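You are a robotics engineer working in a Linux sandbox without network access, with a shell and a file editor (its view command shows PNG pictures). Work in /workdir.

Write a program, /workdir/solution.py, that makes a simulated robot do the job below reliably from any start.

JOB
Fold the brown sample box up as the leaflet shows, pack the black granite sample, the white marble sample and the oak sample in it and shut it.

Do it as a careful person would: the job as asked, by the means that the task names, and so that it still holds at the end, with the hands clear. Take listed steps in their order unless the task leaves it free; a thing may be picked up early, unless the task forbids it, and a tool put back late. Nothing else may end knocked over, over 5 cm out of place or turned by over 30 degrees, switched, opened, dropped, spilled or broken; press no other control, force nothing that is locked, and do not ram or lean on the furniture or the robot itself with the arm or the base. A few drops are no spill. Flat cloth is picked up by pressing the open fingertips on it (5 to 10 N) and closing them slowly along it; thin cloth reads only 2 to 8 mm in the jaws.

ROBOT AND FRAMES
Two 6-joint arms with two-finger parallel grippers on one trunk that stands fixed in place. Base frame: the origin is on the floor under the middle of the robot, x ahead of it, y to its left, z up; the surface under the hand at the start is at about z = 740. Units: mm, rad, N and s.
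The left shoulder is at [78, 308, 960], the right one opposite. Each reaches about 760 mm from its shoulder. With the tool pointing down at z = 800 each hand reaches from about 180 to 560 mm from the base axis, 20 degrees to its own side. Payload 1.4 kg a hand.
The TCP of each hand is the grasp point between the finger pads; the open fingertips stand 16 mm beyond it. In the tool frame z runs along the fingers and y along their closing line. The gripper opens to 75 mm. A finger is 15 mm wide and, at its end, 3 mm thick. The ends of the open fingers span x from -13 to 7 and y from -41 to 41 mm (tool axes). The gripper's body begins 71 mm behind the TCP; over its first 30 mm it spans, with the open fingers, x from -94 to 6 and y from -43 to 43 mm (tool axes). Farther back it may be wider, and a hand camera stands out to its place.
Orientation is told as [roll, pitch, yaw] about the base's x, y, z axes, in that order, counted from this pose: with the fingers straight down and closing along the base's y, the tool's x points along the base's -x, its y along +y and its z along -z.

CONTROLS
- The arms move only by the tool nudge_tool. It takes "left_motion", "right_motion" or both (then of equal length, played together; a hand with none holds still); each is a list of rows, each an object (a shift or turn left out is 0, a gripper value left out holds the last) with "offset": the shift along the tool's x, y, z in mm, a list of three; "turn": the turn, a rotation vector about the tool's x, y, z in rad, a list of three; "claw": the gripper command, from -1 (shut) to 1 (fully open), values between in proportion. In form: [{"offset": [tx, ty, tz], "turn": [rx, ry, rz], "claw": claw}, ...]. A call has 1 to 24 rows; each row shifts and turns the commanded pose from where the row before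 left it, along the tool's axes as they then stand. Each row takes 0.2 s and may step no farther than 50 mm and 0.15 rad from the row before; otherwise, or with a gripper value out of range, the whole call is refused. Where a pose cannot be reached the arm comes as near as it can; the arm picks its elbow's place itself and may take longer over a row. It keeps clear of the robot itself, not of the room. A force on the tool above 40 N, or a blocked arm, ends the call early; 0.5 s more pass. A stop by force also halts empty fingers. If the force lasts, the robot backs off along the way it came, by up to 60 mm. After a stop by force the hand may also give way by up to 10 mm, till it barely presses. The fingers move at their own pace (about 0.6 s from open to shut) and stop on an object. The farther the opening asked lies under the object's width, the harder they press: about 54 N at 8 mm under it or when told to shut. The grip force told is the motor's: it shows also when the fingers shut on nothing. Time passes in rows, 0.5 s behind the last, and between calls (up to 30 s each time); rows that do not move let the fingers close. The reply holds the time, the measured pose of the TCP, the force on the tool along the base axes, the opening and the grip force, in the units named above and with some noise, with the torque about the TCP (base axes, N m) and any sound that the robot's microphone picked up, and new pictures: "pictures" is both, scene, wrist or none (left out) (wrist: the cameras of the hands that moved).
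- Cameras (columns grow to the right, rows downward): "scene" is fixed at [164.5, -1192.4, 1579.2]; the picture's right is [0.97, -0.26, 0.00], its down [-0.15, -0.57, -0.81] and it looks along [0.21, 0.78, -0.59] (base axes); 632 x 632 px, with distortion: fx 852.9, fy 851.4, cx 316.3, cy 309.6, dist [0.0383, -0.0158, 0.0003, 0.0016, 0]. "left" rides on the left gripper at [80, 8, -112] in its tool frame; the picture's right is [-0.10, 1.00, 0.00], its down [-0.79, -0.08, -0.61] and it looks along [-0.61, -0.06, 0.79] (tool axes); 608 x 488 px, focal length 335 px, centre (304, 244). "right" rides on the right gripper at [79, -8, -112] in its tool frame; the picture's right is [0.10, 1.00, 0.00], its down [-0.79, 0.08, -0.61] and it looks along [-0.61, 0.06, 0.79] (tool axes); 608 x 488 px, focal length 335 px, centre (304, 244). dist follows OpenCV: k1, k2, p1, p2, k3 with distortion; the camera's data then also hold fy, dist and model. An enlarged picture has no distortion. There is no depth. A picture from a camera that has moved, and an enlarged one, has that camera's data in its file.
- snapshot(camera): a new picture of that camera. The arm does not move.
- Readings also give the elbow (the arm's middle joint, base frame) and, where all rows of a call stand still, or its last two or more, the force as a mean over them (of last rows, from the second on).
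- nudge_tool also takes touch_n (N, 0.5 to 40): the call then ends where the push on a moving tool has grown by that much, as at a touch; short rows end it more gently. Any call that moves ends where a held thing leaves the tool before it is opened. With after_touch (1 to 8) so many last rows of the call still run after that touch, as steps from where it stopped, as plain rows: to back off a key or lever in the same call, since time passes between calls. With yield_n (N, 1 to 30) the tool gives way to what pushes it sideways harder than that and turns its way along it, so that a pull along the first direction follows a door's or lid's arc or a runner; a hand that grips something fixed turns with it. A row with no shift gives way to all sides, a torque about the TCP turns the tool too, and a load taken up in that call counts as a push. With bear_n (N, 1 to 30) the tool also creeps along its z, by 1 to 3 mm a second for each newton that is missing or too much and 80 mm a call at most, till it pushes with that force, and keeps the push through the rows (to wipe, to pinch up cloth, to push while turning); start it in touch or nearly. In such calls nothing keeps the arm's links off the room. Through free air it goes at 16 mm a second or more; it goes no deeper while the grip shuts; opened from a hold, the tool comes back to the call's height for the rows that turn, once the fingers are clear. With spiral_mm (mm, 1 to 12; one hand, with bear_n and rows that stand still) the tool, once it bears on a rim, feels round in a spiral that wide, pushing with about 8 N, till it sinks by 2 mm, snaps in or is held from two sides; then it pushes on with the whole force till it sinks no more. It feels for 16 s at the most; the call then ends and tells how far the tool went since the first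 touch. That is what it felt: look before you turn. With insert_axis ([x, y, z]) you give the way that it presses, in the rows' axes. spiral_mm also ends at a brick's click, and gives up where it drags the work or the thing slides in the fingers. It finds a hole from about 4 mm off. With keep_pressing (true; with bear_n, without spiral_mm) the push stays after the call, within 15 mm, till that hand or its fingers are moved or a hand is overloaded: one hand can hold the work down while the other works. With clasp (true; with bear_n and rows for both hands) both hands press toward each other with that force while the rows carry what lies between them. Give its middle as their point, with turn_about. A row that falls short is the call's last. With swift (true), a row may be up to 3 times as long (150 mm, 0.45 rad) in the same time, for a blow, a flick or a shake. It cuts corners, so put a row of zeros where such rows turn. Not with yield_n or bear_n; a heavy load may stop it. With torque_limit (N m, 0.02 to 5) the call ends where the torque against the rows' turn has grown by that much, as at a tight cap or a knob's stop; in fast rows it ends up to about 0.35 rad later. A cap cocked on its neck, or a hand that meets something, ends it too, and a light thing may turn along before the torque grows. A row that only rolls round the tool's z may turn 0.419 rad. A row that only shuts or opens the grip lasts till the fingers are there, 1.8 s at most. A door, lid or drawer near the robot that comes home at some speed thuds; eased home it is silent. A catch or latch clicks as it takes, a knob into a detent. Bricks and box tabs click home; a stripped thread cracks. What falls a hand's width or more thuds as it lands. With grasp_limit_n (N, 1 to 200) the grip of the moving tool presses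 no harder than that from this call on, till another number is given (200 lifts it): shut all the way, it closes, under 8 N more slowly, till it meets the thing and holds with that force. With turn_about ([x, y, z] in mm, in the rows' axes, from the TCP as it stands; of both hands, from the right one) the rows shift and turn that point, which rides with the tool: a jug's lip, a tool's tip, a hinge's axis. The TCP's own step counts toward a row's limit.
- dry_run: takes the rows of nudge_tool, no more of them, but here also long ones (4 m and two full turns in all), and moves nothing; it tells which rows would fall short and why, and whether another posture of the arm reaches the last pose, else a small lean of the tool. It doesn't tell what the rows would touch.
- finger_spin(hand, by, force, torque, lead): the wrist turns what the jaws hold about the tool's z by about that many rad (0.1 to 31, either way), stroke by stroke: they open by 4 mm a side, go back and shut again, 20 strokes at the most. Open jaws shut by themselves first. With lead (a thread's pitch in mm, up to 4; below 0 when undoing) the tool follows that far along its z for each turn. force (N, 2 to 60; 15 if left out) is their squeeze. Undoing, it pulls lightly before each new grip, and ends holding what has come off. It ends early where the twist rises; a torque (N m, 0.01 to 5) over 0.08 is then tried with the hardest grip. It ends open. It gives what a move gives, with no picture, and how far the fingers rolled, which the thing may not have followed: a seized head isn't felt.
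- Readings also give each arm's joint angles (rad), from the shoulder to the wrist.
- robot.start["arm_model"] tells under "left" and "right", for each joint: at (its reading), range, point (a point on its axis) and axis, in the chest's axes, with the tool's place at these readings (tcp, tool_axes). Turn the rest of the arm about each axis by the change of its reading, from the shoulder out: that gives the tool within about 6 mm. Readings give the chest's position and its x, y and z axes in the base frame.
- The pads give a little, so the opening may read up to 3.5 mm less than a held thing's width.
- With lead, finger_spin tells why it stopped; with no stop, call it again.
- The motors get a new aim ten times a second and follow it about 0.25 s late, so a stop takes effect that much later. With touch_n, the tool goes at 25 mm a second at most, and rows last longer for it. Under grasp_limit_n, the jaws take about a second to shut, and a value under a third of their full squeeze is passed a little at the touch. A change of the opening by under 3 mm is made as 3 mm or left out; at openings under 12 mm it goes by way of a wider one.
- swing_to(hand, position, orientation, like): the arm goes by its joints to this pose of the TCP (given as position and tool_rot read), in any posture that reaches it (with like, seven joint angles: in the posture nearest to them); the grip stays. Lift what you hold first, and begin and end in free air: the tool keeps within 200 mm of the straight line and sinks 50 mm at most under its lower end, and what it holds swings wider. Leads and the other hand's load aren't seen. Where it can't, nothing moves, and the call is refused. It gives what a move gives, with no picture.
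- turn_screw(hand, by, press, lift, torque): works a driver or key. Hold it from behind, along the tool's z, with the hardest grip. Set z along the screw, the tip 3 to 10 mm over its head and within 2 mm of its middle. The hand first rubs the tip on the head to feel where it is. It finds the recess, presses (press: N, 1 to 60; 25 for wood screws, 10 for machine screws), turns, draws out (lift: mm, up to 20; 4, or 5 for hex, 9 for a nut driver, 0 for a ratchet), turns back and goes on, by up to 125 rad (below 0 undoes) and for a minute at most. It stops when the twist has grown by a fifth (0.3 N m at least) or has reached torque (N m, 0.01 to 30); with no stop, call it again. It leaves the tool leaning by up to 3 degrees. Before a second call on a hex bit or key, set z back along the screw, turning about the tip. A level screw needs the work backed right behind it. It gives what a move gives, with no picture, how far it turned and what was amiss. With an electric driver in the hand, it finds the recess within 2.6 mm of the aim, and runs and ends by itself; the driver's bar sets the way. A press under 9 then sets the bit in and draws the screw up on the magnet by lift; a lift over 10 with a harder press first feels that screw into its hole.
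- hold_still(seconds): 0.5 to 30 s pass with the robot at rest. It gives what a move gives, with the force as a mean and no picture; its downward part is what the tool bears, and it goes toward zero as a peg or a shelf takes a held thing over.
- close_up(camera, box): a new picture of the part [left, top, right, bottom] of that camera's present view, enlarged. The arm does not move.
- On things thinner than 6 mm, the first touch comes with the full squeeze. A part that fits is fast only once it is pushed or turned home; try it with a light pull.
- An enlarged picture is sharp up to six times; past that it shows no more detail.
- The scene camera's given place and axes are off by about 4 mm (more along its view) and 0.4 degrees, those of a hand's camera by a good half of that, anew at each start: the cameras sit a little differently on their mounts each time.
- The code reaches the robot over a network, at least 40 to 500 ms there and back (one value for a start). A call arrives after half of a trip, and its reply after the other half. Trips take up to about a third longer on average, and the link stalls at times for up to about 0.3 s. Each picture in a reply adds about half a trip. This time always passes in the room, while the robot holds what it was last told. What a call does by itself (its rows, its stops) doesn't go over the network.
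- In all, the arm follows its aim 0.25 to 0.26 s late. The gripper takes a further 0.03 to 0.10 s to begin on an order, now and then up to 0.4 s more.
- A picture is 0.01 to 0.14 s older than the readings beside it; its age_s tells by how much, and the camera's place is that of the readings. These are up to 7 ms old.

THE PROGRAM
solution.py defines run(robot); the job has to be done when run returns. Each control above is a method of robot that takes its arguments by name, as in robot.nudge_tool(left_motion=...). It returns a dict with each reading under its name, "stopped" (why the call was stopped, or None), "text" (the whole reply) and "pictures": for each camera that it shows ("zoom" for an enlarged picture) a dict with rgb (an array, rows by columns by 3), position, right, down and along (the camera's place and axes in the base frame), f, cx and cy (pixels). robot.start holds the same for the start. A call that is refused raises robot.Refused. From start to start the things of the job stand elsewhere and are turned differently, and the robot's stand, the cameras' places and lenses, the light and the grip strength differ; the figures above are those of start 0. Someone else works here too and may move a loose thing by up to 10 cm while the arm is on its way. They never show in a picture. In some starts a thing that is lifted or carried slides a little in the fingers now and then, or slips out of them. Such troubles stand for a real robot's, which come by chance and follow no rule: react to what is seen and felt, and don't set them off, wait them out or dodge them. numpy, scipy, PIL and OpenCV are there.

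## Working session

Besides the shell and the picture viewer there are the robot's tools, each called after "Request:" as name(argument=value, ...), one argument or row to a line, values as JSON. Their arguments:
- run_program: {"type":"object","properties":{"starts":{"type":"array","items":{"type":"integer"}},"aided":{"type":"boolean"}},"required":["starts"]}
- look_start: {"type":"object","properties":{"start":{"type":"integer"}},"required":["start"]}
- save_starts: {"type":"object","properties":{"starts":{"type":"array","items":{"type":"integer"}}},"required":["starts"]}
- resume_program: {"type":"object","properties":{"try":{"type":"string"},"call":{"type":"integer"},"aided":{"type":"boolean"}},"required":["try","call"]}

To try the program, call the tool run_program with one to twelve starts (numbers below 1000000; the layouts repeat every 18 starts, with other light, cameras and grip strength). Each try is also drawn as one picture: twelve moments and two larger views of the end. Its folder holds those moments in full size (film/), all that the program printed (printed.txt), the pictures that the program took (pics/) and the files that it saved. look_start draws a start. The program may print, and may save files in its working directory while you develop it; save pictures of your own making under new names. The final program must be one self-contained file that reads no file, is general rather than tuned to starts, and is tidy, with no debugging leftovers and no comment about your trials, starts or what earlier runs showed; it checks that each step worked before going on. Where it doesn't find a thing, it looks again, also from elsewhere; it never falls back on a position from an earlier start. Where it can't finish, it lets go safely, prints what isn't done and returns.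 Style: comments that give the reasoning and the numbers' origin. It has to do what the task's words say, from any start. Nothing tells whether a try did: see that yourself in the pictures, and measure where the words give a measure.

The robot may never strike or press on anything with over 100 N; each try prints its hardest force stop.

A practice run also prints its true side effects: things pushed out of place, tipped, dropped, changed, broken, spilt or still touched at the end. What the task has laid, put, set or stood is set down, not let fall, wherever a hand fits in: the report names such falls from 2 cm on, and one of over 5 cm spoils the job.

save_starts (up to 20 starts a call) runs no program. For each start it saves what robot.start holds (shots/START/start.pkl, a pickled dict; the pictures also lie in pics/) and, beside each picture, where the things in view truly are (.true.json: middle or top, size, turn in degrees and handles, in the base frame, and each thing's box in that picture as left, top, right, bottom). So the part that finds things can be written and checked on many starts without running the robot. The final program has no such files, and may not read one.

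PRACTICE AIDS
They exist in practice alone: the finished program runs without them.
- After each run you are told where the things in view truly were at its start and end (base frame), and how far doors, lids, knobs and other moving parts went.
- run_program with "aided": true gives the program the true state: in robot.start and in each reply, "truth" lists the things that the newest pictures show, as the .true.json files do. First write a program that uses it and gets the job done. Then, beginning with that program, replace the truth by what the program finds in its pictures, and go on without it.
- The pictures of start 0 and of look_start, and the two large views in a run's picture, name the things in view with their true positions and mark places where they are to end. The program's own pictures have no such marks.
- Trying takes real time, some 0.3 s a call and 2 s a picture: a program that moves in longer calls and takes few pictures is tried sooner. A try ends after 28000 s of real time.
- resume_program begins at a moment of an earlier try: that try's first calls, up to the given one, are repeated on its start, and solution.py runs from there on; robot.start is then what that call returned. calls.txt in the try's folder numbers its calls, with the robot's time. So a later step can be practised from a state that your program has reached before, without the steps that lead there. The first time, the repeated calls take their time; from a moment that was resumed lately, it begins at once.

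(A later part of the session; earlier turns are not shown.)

Request:
resume_program(
  try="051_start16",
  call=217,
  aided=true,
)

```text
start 16: the program ran to its end; ended at 531 s after 39 calls; force stops 0; side effects: none; picture: runs/057_start16/film.png
truly, at the start (base frame, mm): brown sample box middle [401.0, -45.0, 741.0], turned -164.0 degrees; black granite sample middle [381.0, 309.0, 762.0], turned -100.0 degrees; brown sample box inside top [402.0, -46.0, 743.0], turned -164.0 degrees; white marble sample middle [464.0, 290.0, 762.0], turned -107.0 degrees; oak sample middle [547.0, 270.0, 762.0], turned -101.0 degrees; sample board middle [464.0, 290.0, 746.0], turned -103.0 degrees; brown sample box right front ear middle [261.0, 27.0, 741.0], turned to -0.0 degrees (shut 90.0, open 0.0); brown sample box right side middle [291.0, -76.0, 741.0], turned to 0.0 degrees (shut 90.0, open 0.0); brown sample box inner wall middle [358.0, 108.0, 741.0], turned to 0.0 degrees (shut 90.0, open 0.0); brown sample box front wall middle [373.0, 57.0, 741.0], turned to -0.0 degrees (shut 90.0, open 0.0); brown sample box wall top middle [365.0, 82.0, 741.0], turned to -0.0 degrees (shut 90.0, open 0.0); brown sample box left front ear middle [483.0, 90.0, 741.0], turned to -0.0 degrees (shut 90.0, open 0.0); brown sample box right back ear middle [319.0, -177.0, 741.0], turned to 0.0 degrees (shut 90.0, open 0.0); brown sample box back wall middle [430.0, -146.0, 741.0], turned to -0.0 degrees (shut 90.0, open 0.0); brown sample box left side middle [512.0, -13.0, 741.0], turned to 0.0 degrees (shut 90.0, open 0.0); brown sample box right lid wing middle [357.0, -274.0, 741.0], turned to 0.0 degrees (shut 90.0, open 0.0)
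truly, at the end (base frame, mm): brown sample box middle [390.0, -18.0, 742.0], turned -168.0 degrees; black granite sample middle [381.0, 309.0, 762.0], turned -100.0 degrees; brown sample box inside top [390.0, -19.0, 743.0], turned -168.0 degrees; white marble sample middle [464.0, 290.0, 762.0], turned -107.0 degrees; oak sample middle [547.0, 270.0, 762.0], turned -101.0 degrees; brown sample box inner wall middle [371.0, 69.0, 794.0], turned to 70.3 degrees (shut 90.0, open 0.0); brown sample box right front ear middle [309.0, 48.0, 769.0], turned to 84.5 degrees (shut 90.0, open 0.0); brown sample box wall top middle [367.0, 91.0, 782.0], turned to 36.6 degrees (shut 90.0, open 0.0); brown sample box front wall middle [370.0, 76.0, 760.0], turned to 52.0 degrees (shut 90.0, open 0.0); brown sample box left back ear middle [474.0, -82.0, 769.0], turned to 85.1 degrees (shut 90.0, open 0.0); brown sample box back wall middle [411.0, -121.0, 742.0], turned to -0.0 degrees (shut 90.0, open 0.0); brown sample box right back ear middle [339.0, -110.0, 768.0], turned to 86.2 degrees (shut 90.0, open 0.0); brown sample box right side middle [297.0, -37.0, 765.0], turned to 82.7 degrees (shut 90.0, open 0.0); brown sample box left front ear middle [438.0, 74.0, 769.0], turned to 87.0 degrees (shut 90.0, open 0.0); brown sample box left side middle [483.0, 2.0, 765.0], turned to 81.5 degrees (shut 90.0, open 0.0); brown sample box lid middle [432.0, -219.0, 741.0], turned to 0.0 degrees (shut 90.0, open 0.0)
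truly, parts that move: brown sample box right front ear turns from 90 (shut) to 0 (open) degrees: -0 at the start, -0 to 92.5 on the way, 84.5 at the end; brown sample box right side turns from 90 (shut) to 0 (open) degrees: 0 at the start, 0 to 88 on the way, 82.7 at the end; brown sample box inner wall turns from 90 (shut) to 0 (open) degrees: 0 at the start, 0 to 121.8 on the way, 70.3 at the end; brown sample box front wall turns from 90 (shut) to 0 (open) degrees: -0 at the start, -0.1 to 90.6 on the way, 52 at the end; brown sample box wall top turns from 90 (shut) to 0 (open) degrees: -0 at the start, -0 to 60.7 on the way, 36.6 at the end; brown sample box left front ear turns from 90 (shut) to 0 (open) degrees: -0 at the start, -0 to 92.5 on the way, 87 at the end; brown sample box right back ear turns from 90 (shut) to 0 (open) degrees: 0 at the start, 0 to 86.2 on the way, 86.2 at the end; brown sample box back wall turns from 90 (shut) to 0 (open) degrees: -0 at the start, -0 to 0.5 on the way, -0 at the end
stance left 29 [15.3  3.8 19.5]
ANCHOR left [-3.3  2.9 -3.3] [1.5 0.9 0.7]
8 [89.0, 47.5, 82.8, 84.8, 91.3] 39.8 1.1 [-47.8  55.3  36. ] 5.0
11 [87.9, 47.4, 92.4, 85.2, 89.3] 39.8 1.4 [-48.1  59.1  32.3] 9.2
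14 [88.9, 49.3, 107.5, 86.3, 89.5] 40.0 2.2 [-47.8  58.9  11.6] 8.3
TEXT 233 ['stopped in row 5 (left hand): the held thing left the tool; the commanded pose is now the measured one']
tilt [90.5, 50.8, 116.5, 87.6, 90.3] 15.8 2.7 [-47.4  71.9  20.2] 7.3
(3, 25) [90.6, 57.5, 121.7, 87.8, 90.0] 8.5 28.0 [-47.4  78.   21.4] 1.1
(12, 5) [90.6, 58.8, 120.5, 87.9, 90.0] 8.5 27.7 [-47.1  77.5  19.8] 17.5
(20, 5) [90.5, 59.5, 119.9, 88.0, 90.0] 8.5 28.0 [-46.8  77.4  19. ] 25.3
(26, 5) [90.5, 60.2, 119.3, 88.0, 90.0] 8.5 28.1 [-48.1  78.4  15.3] 31.0
(26, 20) [90.5, 60.4, 119.0, 88.0, 90.0] 8.5 28.3 [-49.   79.3  14.9] 30.5
(26, 3) [90.5, 60.5, 118.9, 88.0, 90.0] 8.5 28.7 [-48.4  78.8  15.1] 30.0
(26, 20) [90.5, 60.6, 118.9, 88.0, 90.0] 8.5 28.0 [-48.6  78.9  15.1] 29.9
(26, 3) [90.5, 60.7, 118.8, 88.0, 90.0] 8.5 28.5 [-48.6  78.9  15. ] 30.5
end [52.0, 36.6, 70.3, 81.5, 87.0] 33.5 0.0 [-46.   62.8  74.2] -3.8
 [392.4 -14.7  12.6] {'front': 52, 'top': 37, 'inner': 70, 'flap': 31, 'far side': 82, 'far front ear': 87, 'far back ear': 85, 'near side': 83, 'near front ear': 84, 'near back ear': 86} tilt 0 call 256
CHECKPOINT e 256
130.2661623954773 1.102718102 [ 2.4  3.3  0.8 -1. ]
```

```bash
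cd /workdir; ls; wc -l src/*.py dev/*.py
```

```text
dev
mk.sh
pics
runs
shots
solution.py
src
src_v1
src_v2
src_v3
start0
Run 034: SINGLE-HAND stroke() WORKS: flap 2 strokes -> 141 (rest 78); side 3 strokes -> 135 (rest 72). Edge slides on pad when rel angle >~34 (mu~0.6). First stroke needs tilt<=10..15 (far edge x<=500). ckpt 034_start16/farside call 101.
Run 035: flap reaches >=160 (d=36 too big: B slips past edge -> use d<=30). Ear sweep works (138-153 -> rest 75-84) but lowers side rest by ~8 and can jam if side is pushed past 90 (push far out/low). A stop seems to reset BOTH hands' commands.
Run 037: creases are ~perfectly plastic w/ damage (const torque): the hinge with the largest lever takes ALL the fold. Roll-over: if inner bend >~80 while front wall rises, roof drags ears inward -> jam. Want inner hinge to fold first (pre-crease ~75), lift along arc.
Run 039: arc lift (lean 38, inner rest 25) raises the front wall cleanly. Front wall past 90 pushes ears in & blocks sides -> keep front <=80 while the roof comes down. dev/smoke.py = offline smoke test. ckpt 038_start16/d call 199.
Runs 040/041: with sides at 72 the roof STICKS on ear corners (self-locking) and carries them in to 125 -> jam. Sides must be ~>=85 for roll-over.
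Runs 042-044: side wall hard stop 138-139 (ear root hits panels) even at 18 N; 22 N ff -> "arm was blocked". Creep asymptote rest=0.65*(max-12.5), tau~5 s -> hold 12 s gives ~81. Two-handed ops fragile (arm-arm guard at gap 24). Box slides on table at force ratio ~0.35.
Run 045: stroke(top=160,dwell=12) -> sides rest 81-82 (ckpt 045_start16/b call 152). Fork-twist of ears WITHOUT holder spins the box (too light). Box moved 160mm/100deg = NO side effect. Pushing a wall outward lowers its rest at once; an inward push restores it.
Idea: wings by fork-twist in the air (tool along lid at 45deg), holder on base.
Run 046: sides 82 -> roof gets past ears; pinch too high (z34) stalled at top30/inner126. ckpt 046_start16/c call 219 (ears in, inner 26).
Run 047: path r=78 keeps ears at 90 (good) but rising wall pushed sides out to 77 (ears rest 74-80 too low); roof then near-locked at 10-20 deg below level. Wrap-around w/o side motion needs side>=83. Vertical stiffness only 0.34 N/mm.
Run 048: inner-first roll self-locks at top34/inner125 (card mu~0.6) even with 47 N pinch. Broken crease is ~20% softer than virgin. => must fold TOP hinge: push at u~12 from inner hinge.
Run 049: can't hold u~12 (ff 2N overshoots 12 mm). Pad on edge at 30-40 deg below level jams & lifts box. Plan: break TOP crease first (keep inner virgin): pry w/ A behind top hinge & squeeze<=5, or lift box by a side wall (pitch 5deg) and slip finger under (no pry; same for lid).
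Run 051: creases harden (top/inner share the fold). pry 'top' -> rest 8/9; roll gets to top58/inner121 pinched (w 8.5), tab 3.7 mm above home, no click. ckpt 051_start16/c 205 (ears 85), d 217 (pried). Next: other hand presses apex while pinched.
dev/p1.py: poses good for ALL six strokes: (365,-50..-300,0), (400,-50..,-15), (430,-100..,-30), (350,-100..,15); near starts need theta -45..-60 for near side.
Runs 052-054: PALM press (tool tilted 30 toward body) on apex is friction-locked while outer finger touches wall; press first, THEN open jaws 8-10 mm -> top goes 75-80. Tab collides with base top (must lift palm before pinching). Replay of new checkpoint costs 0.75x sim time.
   70 src/a_geo.py
  156 src/b_arm.py
  171 src/c_rig.py
   74 src/d_box.py
  129 src/e_vis.py
  322 src/m_moves.py
  188 src/n_site.py
  108 src/x_dev.py
   26 dev/an1.py
   45 dev/an2.py
   21 dev/an3.py
   25 dev/e.py
   36 dev/e1.py
   33 dev/g1.py
   14 dev/g2.py
   33 dev/g3.py
    7 dev/k1.py
   13 dev/k2.py
    4 dev/lib.py
   52 dev/lib0.py
   34 dev/p1.py
   77 dev/pnp.py
   14 dev/r2.py
   20 dev/rect.py
   21 dev/smoke.py
    6 dev/t1.py
   15 dev/t2.py
 1714 total
```

```bash
cd /workdir; cat src/a_geo.py src/b_arm.py src/c_rig.py src/d_box.py
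```

```text
import math
import pickle
import re

import cv2
import numpy as np
from scipy.ndimage import map_coordinates
from scipy.optimize import least_squares
from scipy.spatial.transform import Rotation

np.set_printoptions(precision=1, suppress=True, linewidth=200)
A = np.array
DOWN = np.diag([-1.0, 1.0, -1.0])
HANDS = ("left", "right")
EX, EY, EZ = np.eye(3)


def rv(v):
    """Rotation matrix of a rotation vector."""
    x, y, z = v
    a = math.sqrt(x * x + y * y + z * z)
    if a < 1e-12:
        return np.eye(3)
    K = A([[0, -z, y], [z, 0, -x], [-y, x, 0]]) / a
    return np.eye(3) + math.sin(a) * K + (1 - math.cos(a)) * K @ K


def logr(R):
    """Rotation vector of a rotation matrix."""
    w = A([R[2, 1] - R[1, 2], R[0, 2] - R[2, 0], R[1, 0] - R[0, 1]]) / 2
    s, c = math.sqrt(w @ w), (R[0, 0] + R[1, 1] + R[2, 2] - 1) / 2
    if c < -0.99:
        return Rotation.from_matrix(R).as_rotvec()
    return w if s < 1e-9 else w * math.atan2(s, c) / s


def Rx(deg):
    return rv(EX * math.radians(deg))


def Ry(deg):
    return rv(EY * math.radians(deg))


def Rz(deg):
    return rv(EZ * math.radians(deg))


def from_rpy(rpy):
    return Rotation.from_euler("xyz", rpy).as_matrix() @ DOWN


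def to_rpy(R):
    return Rotation.from_matrix(R @ DOWN).as_euler("xyz")


def unit(v):
    return A(v, float) / np.linalg.norm(v)


def sind(deg):
    return math.sin(math.radians(deg))


def cosd(deg):
    return math.cos(math.radians(deg))


def cross(a, b):
    return a[..., [1, 2, 0]] * b[..., [2, 0, 1]] - a[..., [2, 0, 1]] * b[..., [1, 2, 0]]


# ---------------------------------------------------------------- one arm
JOINTS = [0, 1, 3, 4, 5, 6]  # the third reading is a dummy
# Link lengths, from robot.start["arm_model"] turned to all-zero readings.
SHOULDER_OUT, SHOULDER_Z, UPPER, FORE, FORE_BEND, WRIST = 20.0, 960.0, 264.0, 252.24, 0.2402, 74.0
ROLL_OFFSET, HAND, TIP = 44.0, 182.3, 16.0
KP = A([80, 80, 80, 10, 10, 10.0])
STICK = np.radians([0.33, 1.5, 0.9, 0.88, 0.83, 0.7])
DROOP = np.radians([0, -0.28, 0.0, -0.1, 0, 0])
BACKLASH = np.radians([0.14, 0.05, 0.04, 0.06, 0.10, 0.09])
SAG = np.radians([0, 0.08, 0.1, 0.25, 0.3, 0.1])
MASS = A([1.5, 1.0, 0.45, 0.4, 0.8])
LINK_RADII = A([36.0] * 5 + [46] + [40] + [35] * 5 + [45] + [38, 36, 36])
HAND_BALLS = A([[-44, 0, -181, 34], [-44, 0, -151, 30], [-44, 0, -121, 30]]
               + [[x, y, -94, 13] for x in (-84, -45, -4) for y in (-31, 0, 31)]
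               + [[5, 3, -133, 10], [30, 5, -132, 8], [55, 7, -131, 8], [84, 8, -133, 18]], float)
FINGER_BALLS = A([[0, 1, -4, 4], [-4, 2, -16, 8], [-12, 3, -36, 13], [-6, 8, -64, 13], [-36, 8, -60, 14], [-62, 9, -73, 11],
                  [-84, 9, -76, 10]], float)


def dot(a, b):
    return (a * b).sum(-1)


class Arm:
    """Kinematics; poses are those of the point midway between the fingertips. All of it takes stacks of poses."""

    def __init__(self, name, start):
        self.name, self.side = name, 1 if name == "left" else -1
        self.base = A([60.0, 300.0 * self.side, SHOULDER_Z])
        self.lim = A(start["arm_model"][name]["range"])[JOINTS]
        self.lim[2, 0] = 0.45
        cam = start["pictures"][name]
        R = from_rpy(start[name + "_tool_rot"])
        self.cam_p = R.T @ (cam["position"] - A(start[name + "_position"])) - TIP * EZ
        U, _, V = np.linalg.svd(R.T @ np.c_[cam["right"], cam["down"], cam["along"]])
        self.cam_R = U @ V
        self.cal = np.zeros(15)
        self.lag = np.zeros(6)
        self.q = A(start["arm_model"][name]["at"])[JOINTS]
        self.claw = 1.0
        self.read(start)
        self.resync()

    def resync(self):
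        self.cmd, self.aim, self.way, self.flex = self.q.copy(), self.q.copy(), np.zeros(6), np.zeros(6)
        self.synced, self.push = False, None

    def chain(self, q):
        """Tip, tool axes, and each joint's point and axis."""
        s = -self.side
        q = [q[..., i, None] for i in range(6)]
        out = np.cos(s * q[0]) * EX + np.sin(s * q[0]) * EY
        ey = np.cos(s * q[0]) * EY - np.sin(s * q[0]) * EX

        def way(a):
            return out * np.sin(a) + EZ * np.cos(a)
        pitch = q[1] + q[2] + q[3]
        P1 = self.base + SHOULDER_OUT * out
        P2 = P1 + UPPER * way(q[1])
        P3 = P2 + FORE * way(q[1] + q[2] - FORE_BEND)
        P4 = P3 + WRIST * way(pitch)
        ex = way(pitch + math.pi / 2)
        z = s * np.cos(q[4]) * ey + np.sin(q[4]) * way(pitch)
        x = ex * np.cos(q[5]) + s * cross(z, ex) * np.sin(q[5])
        return (P4 + ROLL_OFFSET * x + HAND * z, np.stack([x, cross(z, x), z], -1),
                np.stack([self.base + 0 * out, P1, P2, P3, P4, P4], -2), np.stack([s * EZ + 0 * out, ey, ey, ey, s * ex, s * z], -2))

    def fk(self, q):
        return self.chain(q)[:2]

    def jac(self, q):
        p, R, P, W = self.chain(q)
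        return np.vstack([cross(W, p - P).T, W.T])

    def bend(self, q, cal=None):
        """What the true joint angles have over the read ones: offsets, and sag under the links' weight."""
        cal = self.cal if cal is None else cal
        p, R, P, W = self.chain(q)
        com = np.concatenate([(P[..., 1:5, :] + P[..., 2:6, :]) / 2, (p + R @ [-44, 0, -116])[..., None, :]], -2)
        above = np.triu(np.ones((6, 6)))[:, 1:] * MASS * 9.81e-3
        d = above @ com - above.sum(1)[:, None] * P
        tau = W[..., 1] * d[..., 0] - W[..., 0] * d[..., 1]
        return cal[:6] + SAG * tau * (1 + cal[[12, 12, 13, 14, 14, 14]])

    def true(self, q=None):
        if q is None:
            return self.fk(self.q + self.bend(self.q) + self.lag - self.flex)
        return self.fk(q + self.bend(q))

    def camera(self, p, R, cal=None):
        cal = self.cal if cal is None else cal
        return p + R @ (self.cam_p + cal[6:9]), R @ rv(cal[9:12]) @ self.cam_R

    def ik(self, p, R):
        """Joint readings that truly give this pose, and how far (rad) they keep from their limits."""
        s = -self.side
        x, z = R[..., 0], R[..., 2]
        w = p - ROLL_OFFSET * x - HAND * z - self.base
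        az = np.arctan2(w[..., 1], w[..., 0])[..., None]
        out, ey = np.cos(az) * EX + np.sin(az) * EY, np.cos(az) * EY - np.sin(az) * EX
        pitch = np.arctan2(dot(z, out), z[..., 2]) % (2 * math.pi)
        ex = out * np.cos(pitch)[..., None] - EZ * np.sin(pitch)[..., None]
        r, h = dot(w, out) - SHOULDER_OUT - WRIST * np.sin(pitch), w[..., 2] - WRIST * np.cos(pitch)
        c = (r * r + h * h - UPPER ** 2 - FORE ** 2) / (2 * UPPER * FORE)
        elbow = np.arccos(np.clip(c, -1, 1))
        q1 = np.arctan2(r, h) - np.arctan2(FORE * np.sin(elbow), UPPER + FORE * np.cos(elbow))
        q = np.stack([s * az[..., 0], q1, elbow + FORE_BEND, pitch - q1 - elbow - FORE_BEND,
                      np.arccos(np.clip(s * dot(z, ey), -1, 1)), np.arctan2(s * dot(cross(z, ex), x), dot(ex, x))], -1)
        q = q - self.bend(q - self.cal[:6])
        return q, np.minimum(q - self.lim[:, 0], self.lim[:, 1] - q).min(-1) - np.maximum(c - 1, 0)

    def balls(self, q, width):
        """The arm as spheres (centres, radii): links, wrist motors, gripper, camera, fingers."""
        p, R, P, W = self.chain(q + self.cal[:6])
        P = [P[..., i, None, :] for i in range(6)]
        fore, t = P[3] - P[2], np.linspace(0, 1, 7)[:, None]
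        knee = P[3] - 245 / FORE * (fore * math.cos(FORE_BEND) + cross(W[..., 2, None, :], fore) * math.sin(FORE_BEND))
        motor = W[..., 4, None, :] * self.side
        finger = FINGER_BALLS + [0, width / 2, 0, 0]
        hand = np.vstack([HAND_BALLS * [1, self.side, 1, 1], finger, finger * [1, -1, 1, 1]])
        C = np.concatenate([P[1] + t[1:] * (P[2] - P[1]), knee + t * (P[3] - knee), (P[3] + P[4]) / 2 + 20 * motor,
                            P[4] + 39 * motor, P[4] + 64 * motor, hand[:, :3] @ np.swapaxes(R, -1, -2) + p[..., None, :]], -2)
        return C, np.r_[LINK_RADII, hand[:, 3]]

    def read(self, reply):
        # The pose is told more finely than the joint angles, so it refines them.
        q = A(reply[self.name + "_joint angles"])[JOINTS]
        p, R = self.fk(q)
        told = from_rpy(reply[self.name + "_tool_rot"])
        w = A([1, 1, 1, 500, 500, 500.0]) / 0.25
        e = np.r_[A(reply[self.name + "_position"]) + TIP * told[:, 2] - p, logr(told @ R.T)] * w
        J = self.jac(q) * w[:, None]
        q = q + np.linalg.solve(J.T @ J + np.eye(6) / 0.001 ** 2, J.T @ e)
        self.lag = np.clip(self.lag - (q - self.q), -BACKLASH, BACKLASH)
        self.q = q
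        self.width = reply[self.name + "_grip_width"]
        self.grip = reply[self.name + "_finger_force"]
        self.force = A(reply[self.name + "_wrist_force"])

    def tip(self):
        return self.true()[0]

    def load(self, q, push):
        """Joint torques (N m) with which the tip pushes so (N, and N mm)."""
        return np.zeros(6) if push is None else self.jac(q)[:len(push)].T @ push * 1e-3

    def command(self, q, push):
        """Joint command that brings the joints to q against their friction while the tip pushes."""
        torque = self.load(q, push)
        flex = 0.4 * SAG * torque
        self.way = np.clip(self.way + (q + flex - self.aim - self.flex) / np.radians(0.06), -1, 1)
        self.aim, self.flex = q, flex
        cmd = q + flex + self.way * STICK + DROOP + torque / KP
        return np.clip(cmd, self.lim[:, 0] - [0, 0, 0.12, 0, 0, 0] + 0.01, self.lim[:, 1] - 0.01)


# ---------------------------------------------------------------- both arms
TABLE = 740.0


def block(centre, half, R=np.eye(3)):
    return A(centre, float), A(half, float), R


PLATE = block([-20, 0, 822], [194, 420, 42])  # what the arms stand on, as far out as dry_run keeps the hands from it


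def claw_of(width):
    return width / 37.5 - 1


def other(h):
    return "left" if h == "right" else "right"


class Failed(Exception):
    pass


class Rig:
    def __init__(self, robot):
        self.robot = robot
        self.arms = {h: Arm(h, robot.start) for h in HANDS}
        self.blocks = []
        self.rng = np.random.default_rng(0)
        self.calls = 0
        self.last = robot.start

    def call(self, name, **kw):
        self.calls += 1
        r = getattr(self.robot, name)(**kw)
        if "left_position" in r:
            for arm in self.arms.values():
                arm.read(r)
            self.last = r
            extra = [l[:250] for l in r["text"].split("\n") if not l.startswith(("t:", "left_", "right_", "chest", "left joints", "right joints"))]
            if extra:
                print("TEXT", self.calls, extra)
        return r

    def anchor(self, h):
        """Rows are relative to a commanded pose that is never told; swing_to sets it outright."""
        arm = self.arms[h]
        q = arm.q.copy()
        p, R = arm.fk(q)
        try:
            self.call("swing_to", hand=h, position=(p - TIP * R[:, 2]).tolist(), orientation=to_rpy(R).tolist(),
                      like=np.insert(q, 2, 0).tolist())
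        except self.robot.Refused:
            return
        arm.resync()
        arm.cmd, arm.synced = q, True

    def play(self, tracks, rest=1, holding=False, **kw):
        """tracks: hand -> list of (joints, claw, push), one a row. Tells whether all of it was played."""
        n = max(len(t) for t in tracks.values()) + rest
        tracks = {h: list(t) + [t[-1]] * (n - len(t)) for h, t in tracks.items()}
        cmds = {}
        for h, t in tracks.items():
            arm = self.arms[h]
            cmds[h] = A([arm.cmd] + [arm.command(q, f) for q, c, f in t])
            arm.cmd, arm.claw, arm.push = cmds[h][-1], *t[-1][1:]
        rows, step_of = {h: [] for h in tracks}, []
        for i in range(n):
            for parts in range(1, 99):
                new = {}
                for h, q in cmds.items():
                    p, R = self.arms[h].fk(np.linspace(q[i], q[i + 1], parts + 1))
                    p = p - TIP * R[..., 2]
                    new[h] = [{"offset": ((p[k + 1] - p[k]) @ R[k]).tolist(), "turn": logr(R[k].T @ R[k + 1]).tolist(),
                               "claw": float(tracks[h][i][1])} for k in range(parts)]
                if all(np.linalg.norm(r["offset"]) < 48 and np.linalg.norm(r["turn"]) < 0.145 for rs in new.values() for r in rs):
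                    break
            step_of += [i] * parts
            for h in tracks:
                rows[h] += new[h]
        size = math.ceil(len(step_of) / math.ceil(len(step_of) / 24))
        for i in range(0, len(step_of), size):
            r = self.call("nudge_tool", **{h + "_motion": rs[i:i + size] for h, rs in rows.items()}, **kw)
            if r["stopped"] or "out of reach" in r["text"]:
                pressing = {h: [(arm.aim, arm.claw, arm.push)] for h, arm in self.arms.items() if arm.push is not None}
                for arm in self.arms.values():
                    arm.resync()
                if "left the tool" not in r["text"]:
                    raise Failed("the move was cut short")
                if holding:
                    return False
                row = re.search(r"in row (\d+)", r["text"])
                k = step_of[min(i + (int(row[1]) - 1 if row else size), len(step_of) - 1)]
                return self.play(pressing | {h: t[k:] for h, t in tracks.items()}, rest=0, **kw)
        return True

    def line(self, h, poses, step=8.0, claw=None, push=None):
        """Track that takes the fingertips in straight lines through poses [(tip, R), ...]."""
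        arm = self.arms[h]
        p, R = arm.true(arm.aim)
        claw = arm.claw if claw is None else claw
        ps, Rs = [], []
        for p1, R1 in poses:
            w = logr(R1 @ R.T)
            n = max(1, math.ceil(max(np.linalg.norm(p1 - p), np.linalg.norm(w) * 200) / step - 0.01))
            ps += [p + (p1 - p) * k / n for k in range(1, n + 1)]
            Rs += [rv(w * k / n) @ R for k in range(1, n + 1)]
            p, R = A(p1, float), R1
        q, room = arm.ik(A(ps), A(Rs))
        if room.min() < 0:
            print("REACH", h, p, np.degrees(q[room.argmin()]))
        return [(qk, claw, push) for qk in np.clip(q, arm.lim[:, 0], arm.lim[:, 1])]

    def go(self, h, p, R, step=8.0, claw=None, push=None, **kw):
        return self.play({h: self.line(h, [(A(p, float), R)], step, claw, push)}, **kw)

    def gap(self, h, q, width, others=None, blocks=(), fingers=True, fixed=True):
        """Least distance from the arm at q to the other arm (at others: joints and width), the plate and the blocks."""
        C, r = self.arms[h].balls(q, width)
        mate = self.arms[other(h)]
        out = np.full(C.shape[:-2], 999.0)
        for qo, wo in [(mate.aim, mate.width)] if others is None else others:
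            Co, ro = mate.balls(qo, wo)
            d2 = dot(C, C)[..., None] + dot(Co, Co)[..., None, :] - 2 * C @ np.swapaxes(Co, -1, -2)
            out = np.minimum(out, (np.sqrt(np.maximum(d2, 0)) - r[:, None] - ro).min((-1, -2)) - 20)
        n = None if fingers else -2 * len(FINGER_BALLS)
        for k, (centre, half, R) in enumerate([PLATE, *self.blocks, *blocks] if fixed else []):
            part = slice(6, n if k > len(self.blocks) else None)
            d = np.maximum(np.abs((C[..., part, :] - centre) @ R) - half, 0)
            out = np.minimum(out, (np.sqrt(dot(d, d)) - r[part]).min(-1))
        return out

    def route(self, h, goal, width, blocks=()):
        """Joint path to goal that keeps 12 mm clear, or as clear as its ends: straight, or by random via points."""
        arm = self.arms[h]
        start = arm.aim
        blocks = [block([0, 0, TABLE - 20], [2000, 2000, 45]), *blocks]
        need = min(12, self.gap(h, A([start, goal]), width, blocks=blocks).min() - 2)

        def free(a, b):
            t = np.linspace(0, 1, 24)[:, None, None]
            return self.gap(h, a + t * (b - a), width, blocks=blocks).min(0) >= need
        if free(start[None], goal[None])[0]:
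            return [goal]
        pace = A([400, 400, 400, 200, 200, 100])
        for spread in (0.2, 0.35, 0.5, 0.7):
            t = self.rng.uniform(0, 1, (60, 1))
            via = np.clip(start + t * (goal - start) + self.rng.normal(0, spread, (60, 6)), arm.lim[:, 0] + 0.1, arm.lim[:, 1] - 0.1)
            first, second = via[free(start[None], via)], via[free(via, goal[None])]
            options = [[a, goal] for a in first if (a == second).all(1).any()]
            if not options and len(second):
                options = [[a, b, goal] for a in first[:12] for b in second[free(a[None], second)]]
            if options:
                return min(options, key=lambda o: np.linalg.norm(np.diff([start] + o, axis=0) * pace, axis=1).sum())
        raise Failed("no free way for the %s arm" % h)

    def travel(self, h, goal, claw=None, blocks=(), rest=1):
        arm = self.arms[h]
        claw = arm.claw if claw is None else claw
        track, q = [], arm.aim
        for q1 in self.route(h, goal, max(arm.width, (claw + 1) * 37.5), blocks):
            n = max(1, math.ceil((np.abs(q1 - q) * [400, 400, 400, 300, 250, 250]).max() / 35))
            track += [(qk, claw, None) for qk in np.linspace(q, q1, n + 1)[1:]]
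            q = q1
        return self.play({h: track}, rest=rest)

    def error(self, h):
        arm = self.arms[h]
        return arm.tip() - arm.true(arm.aim)[0]


# ---------------------------------------------------------------- the box
# Box frame: origin on the table under the middle of the base, y toward the front wall, x away from the robot.
CARD = 3.0
SHAPES = {  # name: parent, middle of the crease, way out from it, outline; all as they lie in the flat blank
    "base": (None, (0, 0), (0, 1), [(-91.5, -81.5), (91.5, -81.5), (91.5, 81.5), (-91.5, 81.5)]),
    "front": ("base", (0, 81.5), (0, 1), [(-92.5, 81.5), (92.5, 81.5), (92.5, 128.5), (-92.5, 128.5)]),
    "top": ("front", (0, 128.5), (0, 1), [(-88.2, 128.5), (88.2, 128.5), (88.2, 135.5), (-88.2, 135.5)]),
    "inner": ("top", (0, 135.5), (0, 1), [(-88.2, 135.5), (88.2, 135.5), (85.4, 181.3), (-85.4, 181.3)]),
    "back": ("base", (0, -81.5), (0, -1), [(-91, -128.5), (91, -128.5), (91, -81.5), (-91, -81.5)]),
    "lid": ("back", (0, -128.5), (0, -1), [(-86.8, -281.8), (86.8, -281.8), (86.8, -128.5), (-86.8, -128.5)]),
    "flap": ("lid", (0, -281.8), (0, -1), [(-70, -319.6), (70, -319.6), (81.5, -281.8), (-81.5, -281.8)]),
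    "far side": ("base", (91.5, 0), (1, 0), [(91.5, -78.5), (138, -78.5), (138, 78.5), (91.5, 78.5)]),
    "far front ear": ("far side", (115, 78), (0, 1), [(94.6, 78), (136, 78), (136, 119), (126, 138.8), (94.6, 138.8)]),
    "far back ear": ("far side", (115, -78), (0, -1), [(94.6, -131.5), (126, -131.5), (136, -112.5), (136, -78), (94.6, -78)]),
    "far wing": ("lid", (86.5, -205), (1, 0), [(86.5, -275), (125, -259.8), (125, -177.3), (119.3, -165.6), (110.3, -150.5),
                                               (102, -140.5), (93.3, -135.2), (86.5, -135)]),
}
for _name, (_parent, _at, _out, _outline) in list(SHAPES.items()):
    if "far" in _name:
        SHAPES[_name.replace("far", "near")] = (_parent.replace("far", "near"), (-_at[0], _at[1]), (-_out[0], _out[1]),
                                                [(-x, y) for x, y in _outline[::-1]])


class Panel:
    """A panel's own axes: u out from its crease, v along the crease, w the way it folds (the face inside the box)."""

    def __init__(self, name):
        self.parent, at, out, outline = SHAPES[name]
        self.at = A([*at, CARD / 2])
        self.axes = np.c_[A([*out, 0.0]), A([-out[1], out[0], 0.0]), EZ]
        self.outline = (A(outline) - at) @ self.axes[:2, :2]
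        self.lo, self.hi = self.outline.min(0), self.outline.max(0)
        self.length = self.hi[0]


PANELS = {name: Panel(name) for name in SHAPES}


class Box:
    """Where the box stands (x, y, turn in degrees) and how far each crease is folded."""

    def __init__(self, pose, angles=None, table=TABLE):
        self.pose, self.table = A(pose, float), table
        self.angles = {name: 0.0 for name in PANELS} | (angles or {})
        self.o, self.R = A([pose[0], pose[1], table]), Rz(pose[2])
        self.frames = {}
        for name, panel in PANELS.items():
            if panel.parent:
                o, R = self.frames[panel.parent]
                parent = PANELS[panel.parent]
                o, R = o + R @ ((panel.at - parent.at) @ parent.axes), R @ parent.axes.T
            else:
                o, R = self.o + panel.at, self.R
            self.frames[name] = o, R @ panel.axes @ Ry(-self.angles[name])

    def folded(self, angles):
        return Box(self.pose, self.angles | angles, self.table)

    def at(self, x, y, z=0.0):
        return self.o + self.R @ [x, y, z]

    def on(self, name, u, v=0.0, w=0.0):
        o, R = self.frames[name]
        return o + R @ [u, v, w]

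    def blocks(self, without=()):
        """The panels that stand up from the table."""
        out = []
        for name, panel in PANELS.items():
            if name not in without and self.on(name, panel.length)[2] > self.table + 8:
                out.append(block(self.on(name, *(panel.lo + panel.hi) / 2), [*(panel.hi - panel.lo) / 2, CARD / 2], self.frames[name][1]))
        return out
```

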